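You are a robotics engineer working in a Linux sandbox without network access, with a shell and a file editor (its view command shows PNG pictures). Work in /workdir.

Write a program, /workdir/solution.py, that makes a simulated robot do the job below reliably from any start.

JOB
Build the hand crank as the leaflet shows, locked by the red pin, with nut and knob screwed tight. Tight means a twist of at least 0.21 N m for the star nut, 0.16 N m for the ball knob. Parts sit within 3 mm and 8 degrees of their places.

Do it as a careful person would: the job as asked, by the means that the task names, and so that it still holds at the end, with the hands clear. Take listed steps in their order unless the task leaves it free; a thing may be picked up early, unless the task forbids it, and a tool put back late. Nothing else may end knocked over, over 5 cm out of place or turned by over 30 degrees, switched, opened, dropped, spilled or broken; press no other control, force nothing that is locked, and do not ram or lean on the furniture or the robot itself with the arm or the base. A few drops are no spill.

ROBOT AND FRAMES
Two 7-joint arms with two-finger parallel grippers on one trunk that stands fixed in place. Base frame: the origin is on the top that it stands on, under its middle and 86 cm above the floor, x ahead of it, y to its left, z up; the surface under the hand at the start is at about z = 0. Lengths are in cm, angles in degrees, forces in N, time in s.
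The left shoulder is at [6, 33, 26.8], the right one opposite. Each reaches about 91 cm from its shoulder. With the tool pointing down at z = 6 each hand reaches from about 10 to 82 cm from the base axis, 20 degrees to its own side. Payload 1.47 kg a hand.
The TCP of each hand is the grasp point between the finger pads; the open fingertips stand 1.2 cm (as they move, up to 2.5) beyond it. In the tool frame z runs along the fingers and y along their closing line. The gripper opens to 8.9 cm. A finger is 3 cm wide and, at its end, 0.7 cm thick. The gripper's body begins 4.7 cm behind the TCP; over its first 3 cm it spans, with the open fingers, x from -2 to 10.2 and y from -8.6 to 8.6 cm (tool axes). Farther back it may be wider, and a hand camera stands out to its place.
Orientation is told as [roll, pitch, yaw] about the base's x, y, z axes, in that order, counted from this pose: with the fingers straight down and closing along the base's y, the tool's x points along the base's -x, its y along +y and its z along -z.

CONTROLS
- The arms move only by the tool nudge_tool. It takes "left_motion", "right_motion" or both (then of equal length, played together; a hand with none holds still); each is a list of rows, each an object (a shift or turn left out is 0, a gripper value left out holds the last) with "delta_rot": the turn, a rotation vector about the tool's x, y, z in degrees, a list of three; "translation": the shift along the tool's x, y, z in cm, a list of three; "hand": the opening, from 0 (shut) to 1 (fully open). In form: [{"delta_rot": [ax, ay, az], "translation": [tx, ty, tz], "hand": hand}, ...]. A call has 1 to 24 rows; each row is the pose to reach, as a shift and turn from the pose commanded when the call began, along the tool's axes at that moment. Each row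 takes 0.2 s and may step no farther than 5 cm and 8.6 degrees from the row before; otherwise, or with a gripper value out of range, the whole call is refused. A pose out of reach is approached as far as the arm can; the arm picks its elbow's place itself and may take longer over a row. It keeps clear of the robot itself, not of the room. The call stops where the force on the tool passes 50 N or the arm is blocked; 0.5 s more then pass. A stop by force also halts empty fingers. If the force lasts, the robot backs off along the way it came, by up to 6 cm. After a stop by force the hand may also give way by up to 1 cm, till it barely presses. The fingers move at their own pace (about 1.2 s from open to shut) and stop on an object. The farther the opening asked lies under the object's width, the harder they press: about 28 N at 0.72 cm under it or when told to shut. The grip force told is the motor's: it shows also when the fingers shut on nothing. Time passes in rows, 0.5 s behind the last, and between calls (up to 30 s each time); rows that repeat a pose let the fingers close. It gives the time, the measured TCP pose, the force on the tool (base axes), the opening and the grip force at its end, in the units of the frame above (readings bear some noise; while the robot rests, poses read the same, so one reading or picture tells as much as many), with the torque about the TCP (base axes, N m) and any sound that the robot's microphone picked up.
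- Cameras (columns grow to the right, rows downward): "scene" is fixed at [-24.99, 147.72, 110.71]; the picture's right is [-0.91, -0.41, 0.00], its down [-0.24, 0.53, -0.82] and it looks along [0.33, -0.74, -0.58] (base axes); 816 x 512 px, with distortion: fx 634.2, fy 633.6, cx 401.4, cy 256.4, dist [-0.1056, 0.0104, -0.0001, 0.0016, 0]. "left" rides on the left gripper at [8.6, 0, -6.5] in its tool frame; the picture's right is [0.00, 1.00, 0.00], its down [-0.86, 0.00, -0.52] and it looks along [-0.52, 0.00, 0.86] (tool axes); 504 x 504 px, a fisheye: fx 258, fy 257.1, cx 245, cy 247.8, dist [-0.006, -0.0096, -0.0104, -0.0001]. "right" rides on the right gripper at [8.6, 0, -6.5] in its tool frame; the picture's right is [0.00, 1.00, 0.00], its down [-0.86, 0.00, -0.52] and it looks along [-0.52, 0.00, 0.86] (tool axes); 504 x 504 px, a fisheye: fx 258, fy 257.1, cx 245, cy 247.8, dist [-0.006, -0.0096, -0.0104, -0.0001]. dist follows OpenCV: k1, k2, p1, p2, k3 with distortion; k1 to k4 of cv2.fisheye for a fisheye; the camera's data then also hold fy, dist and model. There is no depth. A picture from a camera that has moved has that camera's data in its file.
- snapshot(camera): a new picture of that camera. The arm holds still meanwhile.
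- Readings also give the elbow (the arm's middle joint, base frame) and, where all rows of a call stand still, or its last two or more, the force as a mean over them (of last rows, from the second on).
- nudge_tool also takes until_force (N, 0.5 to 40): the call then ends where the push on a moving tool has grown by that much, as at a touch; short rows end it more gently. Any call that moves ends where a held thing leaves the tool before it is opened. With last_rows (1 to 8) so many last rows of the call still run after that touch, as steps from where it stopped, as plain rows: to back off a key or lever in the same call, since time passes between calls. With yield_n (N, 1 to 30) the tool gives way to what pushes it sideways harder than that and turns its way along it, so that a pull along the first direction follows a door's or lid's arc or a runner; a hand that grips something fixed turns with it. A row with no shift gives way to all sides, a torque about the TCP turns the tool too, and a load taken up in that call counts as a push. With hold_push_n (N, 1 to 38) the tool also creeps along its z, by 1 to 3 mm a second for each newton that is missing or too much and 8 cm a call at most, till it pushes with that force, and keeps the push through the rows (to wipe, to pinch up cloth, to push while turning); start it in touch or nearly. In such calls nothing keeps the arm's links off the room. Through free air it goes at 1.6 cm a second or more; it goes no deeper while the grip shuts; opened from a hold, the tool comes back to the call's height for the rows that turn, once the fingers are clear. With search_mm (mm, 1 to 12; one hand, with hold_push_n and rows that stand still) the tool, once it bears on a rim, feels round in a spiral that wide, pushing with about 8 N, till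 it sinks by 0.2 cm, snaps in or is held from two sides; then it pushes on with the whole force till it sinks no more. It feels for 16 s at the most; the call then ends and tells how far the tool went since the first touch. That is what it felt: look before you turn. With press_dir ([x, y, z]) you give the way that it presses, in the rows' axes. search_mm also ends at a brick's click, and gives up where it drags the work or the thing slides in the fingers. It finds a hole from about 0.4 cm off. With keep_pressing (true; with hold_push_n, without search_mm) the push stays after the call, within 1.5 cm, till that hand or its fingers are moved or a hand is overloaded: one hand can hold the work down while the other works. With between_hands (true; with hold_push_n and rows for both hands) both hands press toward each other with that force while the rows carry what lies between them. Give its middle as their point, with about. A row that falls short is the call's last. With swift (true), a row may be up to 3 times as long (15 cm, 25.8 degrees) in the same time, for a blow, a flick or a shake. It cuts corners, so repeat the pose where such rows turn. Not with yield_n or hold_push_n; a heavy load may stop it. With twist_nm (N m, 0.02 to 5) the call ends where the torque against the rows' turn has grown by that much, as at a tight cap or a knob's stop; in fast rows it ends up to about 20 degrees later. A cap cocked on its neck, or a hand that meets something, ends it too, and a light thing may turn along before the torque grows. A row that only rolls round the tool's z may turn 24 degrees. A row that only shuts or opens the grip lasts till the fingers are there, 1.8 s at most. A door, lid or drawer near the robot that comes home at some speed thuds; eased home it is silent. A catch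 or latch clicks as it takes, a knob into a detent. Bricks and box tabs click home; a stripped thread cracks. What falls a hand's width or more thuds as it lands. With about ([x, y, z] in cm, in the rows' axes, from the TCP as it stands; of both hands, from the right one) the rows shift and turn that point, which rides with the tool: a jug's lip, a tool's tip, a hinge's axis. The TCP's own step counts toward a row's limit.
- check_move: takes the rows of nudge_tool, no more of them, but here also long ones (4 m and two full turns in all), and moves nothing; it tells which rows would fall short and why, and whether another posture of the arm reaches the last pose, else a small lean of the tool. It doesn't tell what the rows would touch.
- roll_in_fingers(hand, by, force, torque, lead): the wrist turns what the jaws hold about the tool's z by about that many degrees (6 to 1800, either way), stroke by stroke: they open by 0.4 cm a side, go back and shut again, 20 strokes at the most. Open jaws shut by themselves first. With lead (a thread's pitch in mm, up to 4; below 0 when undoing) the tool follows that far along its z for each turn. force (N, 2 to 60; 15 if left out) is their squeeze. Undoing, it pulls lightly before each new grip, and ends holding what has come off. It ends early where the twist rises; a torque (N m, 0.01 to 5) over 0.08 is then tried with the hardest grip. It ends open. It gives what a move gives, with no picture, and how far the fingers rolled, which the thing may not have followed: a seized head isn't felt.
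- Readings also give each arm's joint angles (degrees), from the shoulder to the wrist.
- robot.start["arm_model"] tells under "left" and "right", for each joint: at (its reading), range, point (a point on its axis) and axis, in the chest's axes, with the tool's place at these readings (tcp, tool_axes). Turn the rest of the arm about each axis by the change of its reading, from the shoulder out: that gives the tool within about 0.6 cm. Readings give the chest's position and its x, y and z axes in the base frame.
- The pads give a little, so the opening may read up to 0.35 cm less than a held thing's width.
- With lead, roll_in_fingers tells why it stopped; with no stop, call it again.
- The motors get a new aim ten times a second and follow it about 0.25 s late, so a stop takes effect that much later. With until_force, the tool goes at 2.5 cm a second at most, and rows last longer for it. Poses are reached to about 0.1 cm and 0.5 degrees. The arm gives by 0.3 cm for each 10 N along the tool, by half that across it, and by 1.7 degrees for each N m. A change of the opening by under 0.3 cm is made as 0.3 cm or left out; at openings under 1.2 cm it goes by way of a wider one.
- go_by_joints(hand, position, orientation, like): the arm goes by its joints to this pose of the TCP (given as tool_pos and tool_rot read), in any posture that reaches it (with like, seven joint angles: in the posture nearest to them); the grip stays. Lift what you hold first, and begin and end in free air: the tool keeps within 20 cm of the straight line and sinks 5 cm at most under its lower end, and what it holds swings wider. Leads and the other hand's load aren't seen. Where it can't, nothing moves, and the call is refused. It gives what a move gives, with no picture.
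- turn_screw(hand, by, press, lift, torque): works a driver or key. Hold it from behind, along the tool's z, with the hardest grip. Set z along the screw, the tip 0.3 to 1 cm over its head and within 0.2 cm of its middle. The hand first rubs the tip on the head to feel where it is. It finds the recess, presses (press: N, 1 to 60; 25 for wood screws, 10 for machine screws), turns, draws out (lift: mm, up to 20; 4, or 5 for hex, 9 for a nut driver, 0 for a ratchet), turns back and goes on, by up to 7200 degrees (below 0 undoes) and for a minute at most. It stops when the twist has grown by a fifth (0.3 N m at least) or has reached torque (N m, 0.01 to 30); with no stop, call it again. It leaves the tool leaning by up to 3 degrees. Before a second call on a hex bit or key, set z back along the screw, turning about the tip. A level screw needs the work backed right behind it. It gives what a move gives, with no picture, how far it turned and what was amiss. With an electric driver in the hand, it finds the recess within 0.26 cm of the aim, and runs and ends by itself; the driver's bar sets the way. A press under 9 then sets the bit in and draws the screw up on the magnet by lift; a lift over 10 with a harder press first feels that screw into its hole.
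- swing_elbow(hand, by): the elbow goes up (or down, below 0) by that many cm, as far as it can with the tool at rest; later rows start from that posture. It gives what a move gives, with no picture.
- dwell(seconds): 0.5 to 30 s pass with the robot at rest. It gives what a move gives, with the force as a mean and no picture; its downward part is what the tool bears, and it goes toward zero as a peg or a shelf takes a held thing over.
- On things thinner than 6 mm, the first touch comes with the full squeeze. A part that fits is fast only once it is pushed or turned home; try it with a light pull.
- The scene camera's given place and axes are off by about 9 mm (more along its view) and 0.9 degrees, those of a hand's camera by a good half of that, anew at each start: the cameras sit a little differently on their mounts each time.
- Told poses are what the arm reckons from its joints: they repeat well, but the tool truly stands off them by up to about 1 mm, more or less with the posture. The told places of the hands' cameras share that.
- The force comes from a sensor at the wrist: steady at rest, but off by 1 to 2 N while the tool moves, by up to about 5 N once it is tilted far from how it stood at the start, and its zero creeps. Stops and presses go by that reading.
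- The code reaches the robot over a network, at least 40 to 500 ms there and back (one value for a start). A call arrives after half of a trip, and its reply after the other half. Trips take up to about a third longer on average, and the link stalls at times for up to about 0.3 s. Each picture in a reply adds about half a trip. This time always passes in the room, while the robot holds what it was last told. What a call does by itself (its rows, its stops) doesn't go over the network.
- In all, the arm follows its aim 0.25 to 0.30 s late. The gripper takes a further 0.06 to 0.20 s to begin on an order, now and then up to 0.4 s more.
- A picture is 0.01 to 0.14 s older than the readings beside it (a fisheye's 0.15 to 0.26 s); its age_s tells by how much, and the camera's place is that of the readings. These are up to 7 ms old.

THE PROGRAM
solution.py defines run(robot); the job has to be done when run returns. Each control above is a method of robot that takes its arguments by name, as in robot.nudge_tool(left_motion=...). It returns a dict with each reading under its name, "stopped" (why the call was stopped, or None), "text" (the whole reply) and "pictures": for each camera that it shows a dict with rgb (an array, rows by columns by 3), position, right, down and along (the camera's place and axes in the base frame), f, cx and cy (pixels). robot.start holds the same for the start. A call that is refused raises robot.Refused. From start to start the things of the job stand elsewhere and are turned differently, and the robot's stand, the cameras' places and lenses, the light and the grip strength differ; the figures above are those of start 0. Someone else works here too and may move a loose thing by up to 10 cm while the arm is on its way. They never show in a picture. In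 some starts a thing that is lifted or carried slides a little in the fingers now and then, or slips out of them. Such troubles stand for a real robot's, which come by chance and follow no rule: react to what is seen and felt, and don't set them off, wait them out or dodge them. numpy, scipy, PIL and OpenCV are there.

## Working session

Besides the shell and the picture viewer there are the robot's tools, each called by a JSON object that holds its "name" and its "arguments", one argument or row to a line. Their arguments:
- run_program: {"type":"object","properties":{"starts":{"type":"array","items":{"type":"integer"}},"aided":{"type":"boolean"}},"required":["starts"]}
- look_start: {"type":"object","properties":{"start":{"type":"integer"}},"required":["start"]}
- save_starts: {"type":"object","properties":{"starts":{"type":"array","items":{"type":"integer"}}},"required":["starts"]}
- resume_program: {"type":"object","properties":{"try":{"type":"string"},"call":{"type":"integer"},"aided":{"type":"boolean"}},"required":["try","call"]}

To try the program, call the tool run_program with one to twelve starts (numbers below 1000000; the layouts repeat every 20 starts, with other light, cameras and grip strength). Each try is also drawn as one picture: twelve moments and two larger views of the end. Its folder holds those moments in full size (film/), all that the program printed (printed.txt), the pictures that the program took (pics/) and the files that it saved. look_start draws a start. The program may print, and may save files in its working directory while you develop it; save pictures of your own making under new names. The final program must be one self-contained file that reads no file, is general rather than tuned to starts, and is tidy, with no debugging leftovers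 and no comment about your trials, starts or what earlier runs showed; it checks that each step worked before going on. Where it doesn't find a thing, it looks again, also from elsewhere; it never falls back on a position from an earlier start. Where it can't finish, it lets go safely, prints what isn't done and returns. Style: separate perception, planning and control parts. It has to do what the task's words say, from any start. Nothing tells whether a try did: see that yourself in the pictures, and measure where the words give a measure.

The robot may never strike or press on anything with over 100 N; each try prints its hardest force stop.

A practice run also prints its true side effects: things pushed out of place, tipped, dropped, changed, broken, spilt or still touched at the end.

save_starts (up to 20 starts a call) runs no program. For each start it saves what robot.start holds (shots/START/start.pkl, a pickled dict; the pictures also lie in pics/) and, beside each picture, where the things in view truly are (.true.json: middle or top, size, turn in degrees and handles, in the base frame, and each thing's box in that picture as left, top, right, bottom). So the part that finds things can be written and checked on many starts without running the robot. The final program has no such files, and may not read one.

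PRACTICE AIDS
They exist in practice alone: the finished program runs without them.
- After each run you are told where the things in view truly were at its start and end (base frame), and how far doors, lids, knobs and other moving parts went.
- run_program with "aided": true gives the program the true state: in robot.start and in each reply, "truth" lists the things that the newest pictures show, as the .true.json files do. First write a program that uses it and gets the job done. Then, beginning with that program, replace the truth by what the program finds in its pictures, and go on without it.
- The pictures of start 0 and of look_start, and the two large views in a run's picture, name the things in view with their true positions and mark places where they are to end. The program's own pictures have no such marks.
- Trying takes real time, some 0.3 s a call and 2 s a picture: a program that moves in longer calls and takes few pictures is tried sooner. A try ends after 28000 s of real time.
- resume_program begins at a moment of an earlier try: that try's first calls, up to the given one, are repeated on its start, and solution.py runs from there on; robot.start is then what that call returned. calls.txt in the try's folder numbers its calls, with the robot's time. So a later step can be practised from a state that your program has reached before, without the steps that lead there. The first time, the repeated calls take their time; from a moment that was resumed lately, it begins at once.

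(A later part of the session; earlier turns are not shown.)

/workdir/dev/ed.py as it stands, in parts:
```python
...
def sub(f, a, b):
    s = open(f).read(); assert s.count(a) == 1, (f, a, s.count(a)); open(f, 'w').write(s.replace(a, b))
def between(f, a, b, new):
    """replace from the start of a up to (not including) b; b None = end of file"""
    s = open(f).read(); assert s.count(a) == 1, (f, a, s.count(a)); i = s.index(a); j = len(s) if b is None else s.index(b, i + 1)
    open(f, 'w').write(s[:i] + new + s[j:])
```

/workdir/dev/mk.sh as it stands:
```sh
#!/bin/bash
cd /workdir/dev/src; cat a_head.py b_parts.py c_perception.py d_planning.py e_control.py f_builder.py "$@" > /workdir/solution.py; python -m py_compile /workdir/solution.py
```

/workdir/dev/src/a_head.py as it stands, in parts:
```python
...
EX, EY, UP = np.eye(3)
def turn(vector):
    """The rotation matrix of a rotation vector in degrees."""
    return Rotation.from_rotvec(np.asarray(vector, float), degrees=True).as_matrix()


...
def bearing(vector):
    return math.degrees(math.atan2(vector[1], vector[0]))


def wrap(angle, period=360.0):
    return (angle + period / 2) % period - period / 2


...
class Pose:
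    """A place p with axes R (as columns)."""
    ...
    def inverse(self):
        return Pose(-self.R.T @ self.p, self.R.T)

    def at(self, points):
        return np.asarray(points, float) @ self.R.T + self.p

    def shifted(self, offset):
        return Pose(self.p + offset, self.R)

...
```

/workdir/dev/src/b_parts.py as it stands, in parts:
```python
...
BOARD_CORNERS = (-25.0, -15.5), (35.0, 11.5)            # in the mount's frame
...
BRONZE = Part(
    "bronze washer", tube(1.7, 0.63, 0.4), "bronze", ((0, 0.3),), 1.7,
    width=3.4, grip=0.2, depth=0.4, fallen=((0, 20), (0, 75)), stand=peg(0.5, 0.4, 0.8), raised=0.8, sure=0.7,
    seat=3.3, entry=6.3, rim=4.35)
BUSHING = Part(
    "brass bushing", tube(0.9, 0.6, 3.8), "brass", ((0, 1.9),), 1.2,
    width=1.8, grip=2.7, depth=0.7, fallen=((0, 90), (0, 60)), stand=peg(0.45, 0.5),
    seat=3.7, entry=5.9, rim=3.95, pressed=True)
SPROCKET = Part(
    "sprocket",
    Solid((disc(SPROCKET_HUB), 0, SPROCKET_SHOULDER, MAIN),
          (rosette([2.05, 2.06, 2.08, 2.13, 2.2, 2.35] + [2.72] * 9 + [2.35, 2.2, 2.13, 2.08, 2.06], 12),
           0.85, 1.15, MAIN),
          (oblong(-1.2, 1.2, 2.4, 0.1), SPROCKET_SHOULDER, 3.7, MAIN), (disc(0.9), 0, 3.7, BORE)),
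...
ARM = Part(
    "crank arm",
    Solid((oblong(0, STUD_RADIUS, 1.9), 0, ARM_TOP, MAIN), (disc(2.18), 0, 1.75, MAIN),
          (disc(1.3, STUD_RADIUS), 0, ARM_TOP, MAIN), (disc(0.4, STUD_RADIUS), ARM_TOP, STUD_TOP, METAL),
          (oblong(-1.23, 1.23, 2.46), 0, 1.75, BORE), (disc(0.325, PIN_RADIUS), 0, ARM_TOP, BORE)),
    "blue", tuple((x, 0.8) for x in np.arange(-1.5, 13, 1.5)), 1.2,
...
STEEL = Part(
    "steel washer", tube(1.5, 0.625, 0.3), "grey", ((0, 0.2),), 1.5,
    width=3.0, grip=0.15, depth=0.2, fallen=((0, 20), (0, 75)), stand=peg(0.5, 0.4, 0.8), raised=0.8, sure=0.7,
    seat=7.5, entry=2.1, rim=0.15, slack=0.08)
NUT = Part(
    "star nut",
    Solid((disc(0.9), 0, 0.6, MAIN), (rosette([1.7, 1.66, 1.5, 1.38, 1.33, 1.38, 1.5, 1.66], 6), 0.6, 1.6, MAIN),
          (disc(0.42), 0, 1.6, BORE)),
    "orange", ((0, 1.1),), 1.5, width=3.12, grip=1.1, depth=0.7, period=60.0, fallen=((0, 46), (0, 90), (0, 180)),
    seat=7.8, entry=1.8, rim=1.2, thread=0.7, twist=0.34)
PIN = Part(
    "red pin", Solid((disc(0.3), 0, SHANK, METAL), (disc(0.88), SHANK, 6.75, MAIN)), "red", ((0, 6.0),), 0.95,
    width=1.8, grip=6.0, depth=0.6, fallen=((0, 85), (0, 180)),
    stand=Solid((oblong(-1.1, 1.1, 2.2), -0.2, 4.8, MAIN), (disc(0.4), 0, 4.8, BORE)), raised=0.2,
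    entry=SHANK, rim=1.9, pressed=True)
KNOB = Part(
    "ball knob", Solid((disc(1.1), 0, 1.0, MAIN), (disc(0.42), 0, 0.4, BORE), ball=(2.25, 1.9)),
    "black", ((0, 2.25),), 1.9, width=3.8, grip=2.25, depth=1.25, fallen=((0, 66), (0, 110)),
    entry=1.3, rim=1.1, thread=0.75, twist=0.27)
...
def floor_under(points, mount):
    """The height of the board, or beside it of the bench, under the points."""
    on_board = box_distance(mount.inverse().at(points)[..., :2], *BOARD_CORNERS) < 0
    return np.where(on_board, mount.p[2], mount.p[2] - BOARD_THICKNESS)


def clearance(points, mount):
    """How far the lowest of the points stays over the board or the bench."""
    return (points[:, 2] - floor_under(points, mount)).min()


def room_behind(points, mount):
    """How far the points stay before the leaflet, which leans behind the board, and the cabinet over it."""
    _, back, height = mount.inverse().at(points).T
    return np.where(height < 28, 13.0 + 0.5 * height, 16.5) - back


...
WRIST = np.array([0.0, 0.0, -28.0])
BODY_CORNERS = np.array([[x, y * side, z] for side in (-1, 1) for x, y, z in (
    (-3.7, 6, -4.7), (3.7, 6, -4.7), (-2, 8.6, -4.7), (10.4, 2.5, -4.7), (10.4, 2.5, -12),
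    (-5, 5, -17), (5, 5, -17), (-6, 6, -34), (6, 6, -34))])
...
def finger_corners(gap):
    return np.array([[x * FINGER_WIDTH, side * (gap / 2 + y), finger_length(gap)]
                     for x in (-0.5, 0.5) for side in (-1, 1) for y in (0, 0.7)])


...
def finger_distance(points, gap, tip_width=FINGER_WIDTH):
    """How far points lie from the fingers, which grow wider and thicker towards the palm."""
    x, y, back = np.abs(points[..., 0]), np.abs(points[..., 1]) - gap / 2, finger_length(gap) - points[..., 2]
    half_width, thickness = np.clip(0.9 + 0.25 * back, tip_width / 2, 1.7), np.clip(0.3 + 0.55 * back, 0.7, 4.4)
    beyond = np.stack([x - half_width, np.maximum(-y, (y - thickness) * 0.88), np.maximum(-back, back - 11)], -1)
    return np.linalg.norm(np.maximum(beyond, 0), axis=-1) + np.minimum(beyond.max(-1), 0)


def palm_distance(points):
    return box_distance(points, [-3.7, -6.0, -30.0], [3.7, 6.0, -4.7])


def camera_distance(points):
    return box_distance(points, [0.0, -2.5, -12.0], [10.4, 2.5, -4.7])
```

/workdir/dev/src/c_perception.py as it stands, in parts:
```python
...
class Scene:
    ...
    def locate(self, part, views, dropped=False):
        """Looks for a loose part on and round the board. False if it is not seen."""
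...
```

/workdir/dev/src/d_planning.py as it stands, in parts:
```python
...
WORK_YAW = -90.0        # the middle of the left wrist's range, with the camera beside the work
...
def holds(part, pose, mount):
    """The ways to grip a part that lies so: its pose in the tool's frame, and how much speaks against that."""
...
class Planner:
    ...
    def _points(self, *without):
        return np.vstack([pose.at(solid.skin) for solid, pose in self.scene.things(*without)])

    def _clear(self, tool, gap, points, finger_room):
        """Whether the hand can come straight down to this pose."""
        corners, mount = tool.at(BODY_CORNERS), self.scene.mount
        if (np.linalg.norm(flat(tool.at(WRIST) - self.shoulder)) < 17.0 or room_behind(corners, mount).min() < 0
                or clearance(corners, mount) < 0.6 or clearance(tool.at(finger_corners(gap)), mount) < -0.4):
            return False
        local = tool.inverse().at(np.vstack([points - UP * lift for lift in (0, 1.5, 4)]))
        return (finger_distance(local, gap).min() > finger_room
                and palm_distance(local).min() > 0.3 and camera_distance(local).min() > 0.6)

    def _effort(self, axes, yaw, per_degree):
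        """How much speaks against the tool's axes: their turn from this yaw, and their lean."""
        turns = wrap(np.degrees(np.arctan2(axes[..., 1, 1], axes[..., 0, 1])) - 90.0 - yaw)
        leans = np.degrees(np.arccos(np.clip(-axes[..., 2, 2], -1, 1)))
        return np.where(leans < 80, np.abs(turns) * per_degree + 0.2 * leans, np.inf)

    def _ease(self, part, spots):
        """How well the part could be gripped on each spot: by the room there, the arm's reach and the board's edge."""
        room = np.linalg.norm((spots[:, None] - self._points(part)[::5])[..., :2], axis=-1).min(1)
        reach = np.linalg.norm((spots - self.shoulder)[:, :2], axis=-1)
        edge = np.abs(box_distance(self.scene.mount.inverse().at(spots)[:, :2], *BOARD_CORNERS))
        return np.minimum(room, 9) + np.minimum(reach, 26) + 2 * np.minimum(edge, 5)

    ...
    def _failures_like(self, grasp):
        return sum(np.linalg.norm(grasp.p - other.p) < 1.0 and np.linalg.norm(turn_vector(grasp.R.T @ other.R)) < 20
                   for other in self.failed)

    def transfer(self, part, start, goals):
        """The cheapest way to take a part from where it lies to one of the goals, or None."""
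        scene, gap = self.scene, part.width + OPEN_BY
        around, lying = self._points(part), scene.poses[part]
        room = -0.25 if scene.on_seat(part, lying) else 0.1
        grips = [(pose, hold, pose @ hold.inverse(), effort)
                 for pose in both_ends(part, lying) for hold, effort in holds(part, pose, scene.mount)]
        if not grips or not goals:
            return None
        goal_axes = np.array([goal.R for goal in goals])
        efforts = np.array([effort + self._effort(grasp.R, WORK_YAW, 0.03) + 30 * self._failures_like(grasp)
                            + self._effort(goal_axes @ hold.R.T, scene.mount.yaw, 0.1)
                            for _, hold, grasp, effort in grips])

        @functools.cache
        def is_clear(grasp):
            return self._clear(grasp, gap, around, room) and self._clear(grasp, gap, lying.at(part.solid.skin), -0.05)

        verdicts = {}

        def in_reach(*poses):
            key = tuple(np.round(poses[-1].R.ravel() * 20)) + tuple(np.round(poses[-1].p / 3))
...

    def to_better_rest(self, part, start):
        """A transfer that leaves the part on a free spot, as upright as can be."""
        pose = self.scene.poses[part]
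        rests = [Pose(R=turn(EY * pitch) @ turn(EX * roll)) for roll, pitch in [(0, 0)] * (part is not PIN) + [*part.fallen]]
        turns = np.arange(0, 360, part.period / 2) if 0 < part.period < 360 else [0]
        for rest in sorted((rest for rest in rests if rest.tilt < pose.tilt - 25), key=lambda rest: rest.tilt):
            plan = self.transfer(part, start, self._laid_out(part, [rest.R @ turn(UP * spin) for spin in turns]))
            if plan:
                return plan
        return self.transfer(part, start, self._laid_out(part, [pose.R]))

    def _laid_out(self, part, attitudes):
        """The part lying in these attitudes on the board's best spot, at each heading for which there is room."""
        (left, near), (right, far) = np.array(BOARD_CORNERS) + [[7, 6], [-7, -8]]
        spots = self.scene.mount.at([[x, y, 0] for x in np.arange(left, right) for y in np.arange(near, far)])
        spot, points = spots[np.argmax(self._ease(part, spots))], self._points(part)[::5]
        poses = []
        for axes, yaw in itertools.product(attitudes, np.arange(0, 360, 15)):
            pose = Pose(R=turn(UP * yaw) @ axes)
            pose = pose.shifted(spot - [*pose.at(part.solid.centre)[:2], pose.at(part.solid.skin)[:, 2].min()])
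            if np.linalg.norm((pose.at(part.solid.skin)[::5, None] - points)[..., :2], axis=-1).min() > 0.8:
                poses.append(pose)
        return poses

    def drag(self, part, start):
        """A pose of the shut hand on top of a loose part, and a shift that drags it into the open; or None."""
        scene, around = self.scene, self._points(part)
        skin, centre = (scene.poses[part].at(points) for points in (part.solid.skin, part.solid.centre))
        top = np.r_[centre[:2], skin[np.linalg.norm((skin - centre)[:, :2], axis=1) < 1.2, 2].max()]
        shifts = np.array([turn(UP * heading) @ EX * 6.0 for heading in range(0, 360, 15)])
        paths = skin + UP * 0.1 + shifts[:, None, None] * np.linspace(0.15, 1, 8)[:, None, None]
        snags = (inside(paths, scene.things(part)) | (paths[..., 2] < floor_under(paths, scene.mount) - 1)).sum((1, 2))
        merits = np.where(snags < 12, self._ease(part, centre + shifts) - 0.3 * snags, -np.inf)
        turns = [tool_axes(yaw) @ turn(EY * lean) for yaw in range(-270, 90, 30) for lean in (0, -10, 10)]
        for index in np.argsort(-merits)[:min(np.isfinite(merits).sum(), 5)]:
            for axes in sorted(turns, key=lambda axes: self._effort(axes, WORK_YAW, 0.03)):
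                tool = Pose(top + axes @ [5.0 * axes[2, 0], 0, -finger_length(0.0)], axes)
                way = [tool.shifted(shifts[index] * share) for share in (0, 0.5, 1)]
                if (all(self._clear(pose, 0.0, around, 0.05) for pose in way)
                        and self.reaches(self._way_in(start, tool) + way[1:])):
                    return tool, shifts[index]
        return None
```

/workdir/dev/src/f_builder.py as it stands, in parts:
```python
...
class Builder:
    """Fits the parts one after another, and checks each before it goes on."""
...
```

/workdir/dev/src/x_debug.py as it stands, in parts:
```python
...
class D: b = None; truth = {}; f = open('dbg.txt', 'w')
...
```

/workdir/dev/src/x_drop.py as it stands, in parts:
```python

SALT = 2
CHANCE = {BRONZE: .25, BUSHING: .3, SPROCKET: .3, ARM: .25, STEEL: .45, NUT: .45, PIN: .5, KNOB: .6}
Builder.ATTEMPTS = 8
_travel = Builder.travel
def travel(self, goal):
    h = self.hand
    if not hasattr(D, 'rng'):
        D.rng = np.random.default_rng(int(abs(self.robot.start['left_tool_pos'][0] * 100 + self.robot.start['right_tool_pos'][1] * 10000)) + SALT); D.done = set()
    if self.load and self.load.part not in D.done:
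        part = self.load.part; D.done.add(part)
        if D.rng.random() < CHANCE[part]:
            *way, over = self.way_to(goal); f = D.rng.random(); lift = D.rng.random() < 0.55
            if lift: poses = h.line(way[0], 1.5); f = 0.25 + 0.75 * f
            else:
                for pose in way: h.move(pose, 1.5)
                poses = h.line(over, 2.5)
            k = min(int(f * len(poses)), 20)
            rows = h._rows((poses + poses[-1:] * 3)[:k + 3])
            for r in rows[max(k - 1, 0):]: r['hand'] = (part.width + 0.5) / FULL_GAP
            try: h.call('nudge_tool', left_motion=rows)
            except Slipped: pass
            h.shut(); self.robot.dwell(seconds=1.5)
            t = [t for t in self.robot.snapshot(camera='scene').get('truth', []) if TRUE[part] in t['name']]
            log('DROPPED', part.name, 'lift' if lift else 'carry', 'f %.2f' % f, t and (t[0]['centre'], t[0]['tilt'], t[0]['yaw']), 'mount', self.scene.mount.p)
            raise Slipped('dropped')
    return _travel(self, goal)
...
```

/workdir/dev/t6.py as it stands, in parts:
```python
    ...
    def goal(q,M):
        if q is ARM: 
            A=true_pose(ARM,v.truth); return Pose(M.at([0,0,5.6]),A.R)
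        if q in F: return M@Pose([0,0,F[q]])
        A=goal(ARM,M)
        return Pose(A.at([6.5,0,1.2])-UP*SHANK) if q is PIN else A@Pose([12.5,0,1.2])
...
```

```bash
cd /workdir/dev; cat t17.py; cat t7.py; cat pl.py; cat /tmp/bash_jobs.1000/e58be76b2c87/stdout | tail -30; cat /tmp/bash_jobs.1000/e58be76b2c87/stderr | tail
```

```text
from pl import *
CENTRE = {BRONZE: [0, 0, .2], BUSHING: [0, 0, 1.9], SPROCKET: [0, 0, 1.85], ARM: [5.8, 0, 1.25], STEEL: [0, 0, .15], NUT: [0, 0, .8], PIN: [0, 0, 3.4], KNOB: [0, 0, 2.07]}
import t10
START=Pose([28,34,22],tool_axes(-180))
def sh(part,q):
    if not q: return None
    g,u=q.origin@q.hold.inverse(),q.goal@q.hold.inverse()
    return 'lean %.0f at %s goal t%.0f grasp y%.0f l%.0f release y%.0f l%.0f'%(hold_lean(q.hold),q.hold.at(UP*part.grip)-UP*finger_length(part.width),q.goal.tilt,tool_yaw(g.R),180-g.tilt,tool_yaw(u.R),180-u.tilt)
for a in sys.argv[1:]:
    name,w=a.split(':'); V=replay(name)
    i=next(i for i,v in enumerate(V) if v.tag=='look_from/search' and w in v.part.name); vs=V[i:i+8]; part=vs[0].part; s=vs[0].scene
    t=[t for v in vs for t in v.truth if TRUE[part] in t['name']][0]; t0=time.time()
    ok=s.locate(part,vs,True); P=s.poses.get(part)
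    print(a,'true t%d y%d'%(t['tilt'],t['yaw']),ok and 't%.0f y%.0f d%s'%(P.tilt,P.yaw,P.at(CENTRE[part])-t['centre']),'%.0fs'%(time.time()-t0),flush=True)
    if not ok: continue
    pl=Planner(s,np.array([6,33,26.8]),lambda g:True)
    t0=time.time(); q=pl.to_seat(part,START); print('   seat',sh(part,q),'%.0fs'%(time.time()-t0))
    if not q: t0=time.time(); q=pl.to_better_rest(part,START); print('   rest',sh(part,q),'%.0fs'%(time.time()-t0))
    d=pl.drag(part,START); print('   drag',d and (d[0].p,round(tool_yaw(d[0].R)),round(180-d[0].tilt),d[1]))
    if q and part is NUT: s.poses[part]=q.goal; print('   then',sh(part,pl.to_seat(part,START)))
from pl import *
for r in RUNS:
    S=views(r)[:8]; t=time.time(); sc=Scene(S); z=sc.board; sc.set_board(3.3,S); print(r,'z',round(z,2),'%.1f'%(time.time()-t))
    pl=Planner(sc,np.array([6,33,26.8]),lambda g:True)
    for p in LEAFLET_ORDER:
        T=[x for x in (true_pose(p,v.truth) for v in S) if x is not None][0]
        t=time.time(); ok=sc.locate(p,S); P=sc.poses.get(p)
        print(' ',p.name,ok,P and ((P.p-T.p).round(2),round(P.tilt,1),round(wrap(P.yaw-T.yaw,p.period),1) if p.period else 0),'%.1f'%(time.time()-t))
    if r in (RUNS[0],RUNS[-1]):
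      for p in LEAFLET_ORDER:
        t=time.time(); q=pl.to_seat(p,Pose([32,30,26],tool_axes(-90)))
        if q:
            g,u=q.origin@q.hold.inverse(),q.goal@q.hold.inverse()
            print('  plan',p.name,'lean %.0f grasp %s y%.0f release %s y%.0f'%(hold_lean(q.hold),g.p,tool_yaw(g.R),u.p,tool_yaw(u.R)),'%.1f'%(time.time()-t))
        else: print('  NO PLAN',p.name)
        sc.poses[p]=seat_pose(p,sc.poses)
import sys,time,pickle,os
src=''.join(open('/workdir/dev/src/'+f).read() for f in ['a_head.py','b_parts.py','c_perception.py','d_planning.py'])
exec(compile(src,'src','exec'))
from rl import run as loadrun
from vw import grid
np.set_printoptions(precision=2,suppress=True,linewidth=160)
TRUE = {BRONZE: 'bronze thrust', BUSHING: 'brass bushing', SPROCKET: 'chain sprocket', ARM: 'crank arm', STEEL: 'steel top', NUT: 'star nut', PIN: 'lock pin', KNOB: 'ball knob', MOUNT: 'crank mount'}
H={BRONZE:.4,BUSHING:3.8,SPROCKET:3.7,ARM:0,STEEL:.3,NUT:1.6,PIN:6.8,KNOB:4.1,MOUNT:0}
def true_pose(part, truth):
    for t in truth:
        if TRUE[part] in t['name']:
            P = Pose.upright(t['centre'], t['yaw'])
            if part is ARM: P = P @ Pose(R=turn(EY * t['tilt']))
            return P @ Pose({ARM: [-5.8, 0, -1.25], MOUNT: [-5, 0, -4.8]}.get(part, [0, 0, -H[part] / 2]))
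def views(name):
    L=loadrun('/workdir/runs/'+name); V=[]
    for l in L:
        v=View(l['cam'],Pose(*l['tool']),l['gap']); v.tag=l['tag']; v.truth=l['truth']; V.append(v)
    return V
def calibrated(name):
    V=views(name); S=[v for v in V if v.tag=='survey']
    f='/workdir/dev/cal_'+name+'.pkl'
    if os.path.exists(f): C=Pose(*pickle.load(open(f,'rb')))
    else:
        C=calibrate(S,3.3)
        for v in S: v.camera=v.told@C
        T=true_pose(MOUNT,S[1].truth)
        m,q=fit(MOUNT,T,S,[.3,.3,.6,0,0,2]); dz=T.p[2]-m.p[2]
        print('cal',C.p,turn_vector(C.R),'mount',m.p-T.p,round(m.yaw,2),q)
        C=C.shifted(S[0].told.R.T@UP*dz); pickle.dump((C.p,C.R),open(f,'wb'))
    for v in V: v.camera=v.told@C
    return V
def overlay(v,part,pose,others=(),size=400,pad=1.25,col=(0,255,0),text=''):
    c=v.project(pose.at(part.solid.skin)); mid=(c.min(0)+c.max(0))/2; r=max((c.max(0)-c.min(0)).max()/2*pad,15); k=size/2/r
    M=np.array([[k,0,size/2-k*mid[0]],[0,k,size/2-k*mid[1]]])
    im=cv2.warpAffine(v.rgb,M,(size,size),flags=cv2.INTER_CUBIC)
    im=np.uint8(255*(im/255)**.7)
    O=Outline(part,pose,[v],others)
    if O.samples:
        sc=O.matches(pose)
        for q,c in zip(v.project(pose.at(O.samples[0][1]))*k+M[:,2],sc): cv2.circle(im,tuple(np.int32(q*16)),18,(int(255*(1-c)),int(255*c),int(255*(1-c))),-1,cv2.LINE_AA,4)
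    cv2.putText(im,text,(3,14),0,.45,(255,255,0),1)
    return im
RUNS=['027_start7','028_start0','028_start2','028_start3','028_start9']
BY={p.name:p for p in [MOUNT,*LEAFLET_ORDER]}
def replay(name):
    """views of an x_debug run, each with .scene (as it was before the picture) and .load"""
    L=loadrun('/workdir/runs/'+name); V=[]
    first=next(l['scene'] for l in L if l['scene'])
    for l in L:
        v=View(l['cam'],Pose(*l['tool']),l['gap']); v.tag=l['tag']; v.truth=l['truth']; v.part=BY.get(l['part']); v.clock=l['clock']
        d=l['scene'] or first; s=Scene.__new__(Scene); s.mounting=Pose(*d['mounting']); s.poses={BY[k]:Pose(*P) for k,P in d['poses'].items()}
        s.fitted=[BY[k] for k in d['fitted']]; s.stands=[(BY[k].stand,Pose(p,R)) for k,p,R in d['stands']]
        s.wood=np.median([u.wood for u in V[:8]],0) if len(V)>=8 else v.wood
        v.scene=s; s.correct([v]); v.load=l['load'] and {k:Pose(*P) for k,P in l['load'].items()}; V.append(v)
    return V
044_start0:nut true t180 y-90 t179 y-150 d[-0.1  -0.07  0.05] 33s
044_start4:steel true t17 y-89 t19 y-149 d[-0.03  0.04  0.1 ] 19s
   seat lean 5 at [ 0.    0.   -0.12] goal t0 grasp y-15 l14 release y-90 l5 0s
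   drag (array([30.56, 28.24,  6.8 ]), -60, 0, array([1.55, 5.8 , 0.  ]))
044_start9:steel true t0 y-100 t0 y0 d[ 0.01 -0.08  0.07] 16s
   seat lean 0 at [ 1.05 -0.   -0.08] goal t0 grasp y-45 l0 release y-90 l0 0s
   drag (array([22.2 , 32.55,  6.16]), -120, 10, array([3. , 5.2, 0. ]))
044_start10:steel true t20 y-93 t24 y-14 d[0.06 0.09 0.13] 13s
   seat lean 2 at [ 0.02  0.   -0.11] goal t0 grasp y-40 l22 release y-84 l2 0s
   drag (array([31.36, 32.99,  7.  ]), -30, 0, array([0., 6., 0.]))
044_start2:spro true t0 y-89 t0 y1 d[0.03 0.12 0.03] 56s
   seat lean 0 at [ 0.  -0.  -0.7] goal t0 grasp y-89 l0 release y-90 l0 0s
   drag None
044_start5:spro true t10 y-89 t0 y32 d[ 0.18 -0.03  0.09] 38s
   seat lean 0 at [ 0.  -0.  -0.7] goal t0 grasp y-58 l0 release y-90 l0 0s
   drag (array([36.48, 40.35,  9.64]), -90, 0, array([1.55, 5.8 , 0.  ]))
044_start2:knob true t68 y-96 t66 y27 d[0.13 0.07 0.12] 10s
   seat lean 15 at [-0.64 -0.03 -0.87] goal t3 grasp y-15 l51 release y-84 l11 0s
   drag (array([23.39, 23.54,  9.51]), -90, 0, array([ 3. , -5.2,  0. ]))
```

```bash
cd /workdir/dev; python - <<'EOF'
from ed import *
sub('b_parts.py','''    """How far the lowest of the points stays over the board or the bench."""
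    return (points[:, 2] - floor_under(points, mount)).min()''','''    """How far the lowest of the points stays over the board or the bench."""
    return (points[..., 2] - floor_under(points, mount)).min(-1)''')
sub('b_parts.py','''    _, back, height = mount.inverse().at(points).T
    return np.where(height < 28, 13.0 + 0.5 * height, 16.5) - back''','''    _, back, height = np.moveaxis(mount.inverse().at(points), -1, 0)
    return (np.where(height < 28, 13.0 + 0.5 * height, 16.5) - back).min(-1)''')
between('d_planning.py','''    def _clear(self, tool, gap, points, finger_room):''','''    def _effort(self, axes''','''    def _has_room(self, locate, gap):
        """Whether the hand keeps off the board, the leaflet and the shoulder; locate places its points."""
        corners, mount = locate(BODY_CORNERS), self.scene.mount
        apart = np.linalg.norm((locate(WRIST[None]) - self.shoulder)[..., 0, :2], axis=-1)
        return ((apart > 17.0) & (room_behind(corners, mount) > 0) & (clearance(corners, mount) > 0.6)
                & (clearance(locate(finger_corners(gap)), mount) > -0.4))

    def _clear(self, tool, gap, points, finger_room):
        """Whether the hand can come straight down to this pose, past the points."""
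        local = tool.inverse().at(np.vstack([points - UP * lift for lift in (0, 1.5, 4)]))
        return (finger_distance(local, gap).min() > finger_room
                and palm_distance(local).min() > 0.3 and camera_distance(local).min() > 0.6)

''')
sub('d_planning.py','''        grips = [(pose, hold, pose @ hold.inverse(), effort)
                 for pose in both_ends(part, lying) for hold, effort in holds(part, pose, scene.mount)]
        if not grips or not goals:
            return None
        goal_axes = np.array([goal.R for goal in goals])
        efforts = np.array([effort + self._effort(grasp.R, WORK_YAW, 0.03) + 30 * self._failures_like(grasp)
                            + self._effort(goal_axes @ hold.R.T, scene.mount.yaw, 0.1)
                            for _, hold, grasp, effort in grips])
''','''        grips = [(pose, hold, grasp, effort)
                 for pose in both_ends(part, lying) for hold, effort in holds(part, pose, scene.mount)
                 if self._has_room((grasp := pose @ hold.inverse()).at, gap)]
        if not grips or not goals:
            return None
        places, axes = np.array([[goal.p] for goal in goals]), np.array([goal.R for goal in goals])

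        def release_efforts(hold):
            free = self._has_room(lambda points: places + hold.inverse().at(points) @ axes.swapaxes(1, 2), part.width + 0.6)
            return np.where(free, self._effort(axes @ hold.R.T, scene.mount.yaw, 0.1), np.inf)

        efforts = np.array([effort + self._effort(grasp.R, WORK_YAW, 0.03) + 30 * self._failures_like(grasp)
                            + release_efforts(hold) for _, hold, grasp, effort in grips])
''')
sub('d_planning.py','''                if (all(self._clear(pose, 0.0, around, 0.05) for pose in way)''','''                if (all(self._has_room(pose.at, 0.0) and self._clear(pose, 0.0, around, 0.05) for pose in way)''')
EOF
cat ed.py; sed -i 's/^from pl import \*/from pl import *\nimport functools; print=functools.partial(print,flush=True)/' t17.py
timeout 300 python t17.py 044_start0:nut; grep -l "star nut" /workdir/runs/044_start*/printed.txt; grep -h "DROPPED star" /workdir/runs/04[0-5]*/dbg.txt
```

```text
import os
os.chdir('/workdir/dev/src')
def sub(f, a, b):
    s = open(f).read(); assert s.count(a) == 1, (f, a, s.count(a)); open(f, 'w').write(s.replace(a, b))
def between(f, a, b, new):
    """replace from the start of a up to (not including) b; b None = end of file"""
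    s = open(f).read(); assert s.count(a) == 1, (f, a, s.count(a)); i = s.index(a); j = len(s) if b is None else s.index(b, i + 1)
    open(f, 'w').write(s[:i] + new + s[j:])
044_start0:nut true t180 y-90 t179 y-150 d[-0.1  -0.07  0.05] 19s
   seat None 0s
   rest lean 120 at [-1.04 -0.   -0.13] goal t90 grasp y-120 l60 release y-30 l30 2s
   drag (array([24.39, 30.73,  7.36]), -90, 0, array([ 1.55, -5.8 ,  0.  ]))
   then lean 80 at [-0.   -0.   -0.42] goal t0 grasp y-210 l10 release y-210 l80
/workdir/runs/044_start0/printed.txt
/workdir/runs/044_start1/printed.txt
/workdir/runs/044_start10/printed.txt
/workdir/runs/044_start19/printed.txt
/workdir/runs/044_start3/printed.txt
/workdir/runs/044_start4/printed.txt
/workdir/runs/044_start7/printed.txt
/workdir/runs/044_start9/printed.txt
1036 DROPPED star nut f 0.57 ([26.0, 22.8, 4.1], 180, -59.0) mount [36.41 31.    3.33]
 785 DROPPED star nut carry f 0.60 ([24.5, 30.8, 4.1], 180, -90.0) mount [36.17 36.01  3.31]
 706 DROPPED star nut lift f 0.79 ([25.6, 11.8, 4.1], 0, -90.0) mount [36.26 26.16  3.34]
 704 DROPPED star nut carry f 0.64 ([22.8, 24.6, 4.1], 180, 132.0) mount [31.26 26.02  3.31]
```

```bash
cd /workdir/dev; python - <<'EOF'
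from ed import *
between('d_planning.py','''    def to_better_rest(self, part, start):''','''    def drag(self, part, start):''','''    def to_better_rest(self, part, start):
        """A transfer that leaves the part on a free spot, as upright as can be."""
        pose = self.scene.poses[part]
        lies = [(0, 0)] * (part is not PIN) + [*part.fallen]
        rests = sorted((Pose(R=turn(EY * pitch) @ turn(EX * roll)) for roll, pitch in lies), key=lambda rest: rest.tilt)
        turns = np.arange(0, 360, part.period / 2) if 0 < part.period < 360 else [0]
        choices = [[rest.R @ turn(UP * spin) for spin in turns] for rest in rests if rest.tilt < pose.tilt - 25]
        for attitudes, spot in itertools.product(choices + [[pose.R]], self._free_spots(part)):
            plan = self.transfer(part, start, self._laid_out(part, attitudes, spot))
            if plan:
                return plan
        return None

    def _free_spots(self, part):
        """The three spots on the board on which the part could be gripped best."""
        (left, near), (right, far) = np.array(BOARD_CORNERS) + [[7, 6], [-7, -8]]
        spots = self.scene.mount.at([[x, y, 0] for x in np.arange(left, right) for y in np.arange(near, far)])
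        ease, best = self._ease(part, spots), []
        for _ in range(3):
            best.append(spots[np.argmax(ease)])
            ease[np.linalg.norm(spots - best[-1], axis=1) < 6] = -np.inf
        return best

    def _laid_out(self, part, attitudes, spot):
        """The part in these attitudes on the spot, at each heading with room; its top faces where the hand can lean."""
        points, poses = self._points(part)[::5], []
        for axes, yaw in itertools.product(attitudes, np.arange(0, 360, 15)):
            pose = Pose(R=turn(UP * yaw) @ axes)
            if 30 < pose.tilt < 150 and abs(wrap(bearing(pose.axis) - WORK_YAW)) > 35:
                continue
            pose = pose.shifted(spot - [*pose.at(part.solid.centre)[:2], pose.at(part.solid.skin)[:, 2].min()])
            if np.linalg.norm((pose.at(part.solid.skin)[::5, None] - points)[..., :2], axis=-1).min() > 0.8:
                poses.append(pose)
        return poses

''')
sub('d_planning.py','np.where(leans < 80,','np.where(leans < 65,')
EOF
timeout 500 python t17.py 044_start0:nut 044_start9:nut 044_start19:nut 2>&1 | tail -20; cat /workdir/runs/044_start*/dbg.txt | grep -c DROPPED; grep "DROPPED star" /workdir/runs/044*/dbg.txt | cut -c1-140
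```

```text
044_start0:nut true t180 y-90 t179 y-150 d[-0.1  -0.07  0.05] 19s
   seat None 0s
   rest lean 120 at [-1.17 -0.   -0.35] goal t90 grasp y-120 l60 release y-90 l30 3s
   drag (array([24.39, 30.73,  7.36]), -90, 0, array([ 1.55, -5.8 ,  0.  ]))
   then lean 60 at [-0.55 -0.   -0.42] goal t0 grasp y-90 l30 release y-90 l60
Traceback (most recent call last):
  File "/workdir/dev/t17.py", line 12, in <module>
    i=next(i for i,v in enumerate(V) if v.tag=='look_from/search' and w in v.part.name); vs=V[i:i+8]; part=vs[0].part; s=vs[0].scene
StopIteration
29
/workdir/runs/044_start0/dbg.txt: 785 DROPPED star nut carry f 0.60 ([24.5, 30.8, 4.1], 180, -90.0) mount [36.17 36.01  3.31]
/workdir/runs/044_start3/dbg.txt: 706 DROPPED star nut lift f 0.79 ([25.6, 11.8, 4.1], 0, -90.0) mount [36.26 26.16  3.34]
/workdir/runs/044_start7/dbg.txt: 704 DROPPED star nut carry f 0.64 ([22.8, 24.6, 4.1], 180, 132.0) mount [31.26 26.02  3.31]
```

```bash
cd /workdir/dev; timeout 500 python t7.py 2>&1 | grep -E "plan|PLAN|False|Error|error|^0"
```

```text
027_start7 z 2.99 8.9
  plan bronze washer lean 0 grasp [22.19 38.36  6.29] y-135 release [31.32 26.49  8.84] y-90 0.4
  plan brass bushing lean 0 grasp [25.33 45.46  7.78] y-105 release [31.32 25.94 11.5 ] y-90 0.6
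  plan sprocket lean 0 grasp [33.33 38.95  7.87] y-90 release [31.32 25.94 11.59] y-90 0.1
  plan crank arm lean 0 grasp [36.81  7.97  5.77] y-90 release [31.32 25.94 11.39] y-90 0.4
  plan steel washer lean 7 grasp [20.86 29.68  6.53] y-75 release [31.32 25.66 13.28] y-90 0.4
  plan star nut lean 0 grasp [21.31 11.95  6.14] y-90 release [31.32 25.94 13.96] y-90 0.1
  plan red pin lean 0 grasp [26.28 -3.57 11.36] y-90 release [31.31 19.44 12.85] y-90 0.7
  plan ball knob lean 0 grasp [23.29  3.93  6.69] y-90 release [31.31 13.44 13.51] y-90 0.7
028_start0 z 3.38 7.9
028_start2 z 3.92 9.3
028_start3 z 2.51 9.8
028_start9 z 3.77 10.1
  plan bronze washer lean 0 grasp [21.86 42.96  6.32] y-90 release [31.36 30.95  8.84] y-90 0.5
  plan brass bushing lean 0 grasp [25.37 50.45  7.78] y-75 release [31.36 30.95 11.5 ] y-90 0.6
  plan sprocket lean 0 grasp [33.37 43.95  7.87] y-90 release [31.36 30.95 11.59] y-90 0.1
  plan crank arm lean 0 grasp [36.85 12.94  5.77] y-90 release [31.36 30.95 11.39] y-90 0.4
  plan steel washer lean 7 grasp [20.98 35.21  6.54] y-120 release [31.36 31.24 13.28] y-90 0.4
  plan star nut lean 0 grasp [21.36 16.95  6.14] y-90 release [31.36 30.95 13.96] y-90 0.1
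  plan red pin lean 0 grasp [26.32  1.4  11.35] y-90 release [31.35 24.45 12.85] y-90 0.7
  plan ball knob lean 0 grasp [23.35  8.94  6.69] y-90 release [31.35 18.45 13.51] y-90 0.7
```

```bash
cd /workdir/dev; python - <<'EOF'
from ed import *
sub('x_drop.py','''SALT = 2
CHANCE = {BRONZE: .25, BUSHING: .3, SPROCKET: .3, ARM: .25, STEEL: .45, NUT: .45, PIN: .5, KNOB: .6}
Builder.ATTEMPTS = 8
''','''SALT = 3
CHANCE = {BRONZE: .4, BUSHING: 0, SPROCKET: .2, ARM: 0, STEEL: .8, NUT: 1, PIN: .2, KNOB: .2}
Builder.ATTEMPTS = 11
''')
sub('x_drop.py','lift = D.rng.random() < 0.55','lift = D.rng.random() < 0.3')
EOF
./mk.sh x_debug.py x_drop.py && echo built; ls /workdir/runs | tail -3
```

```text
built
044_start7
044_start9
045_start1
```

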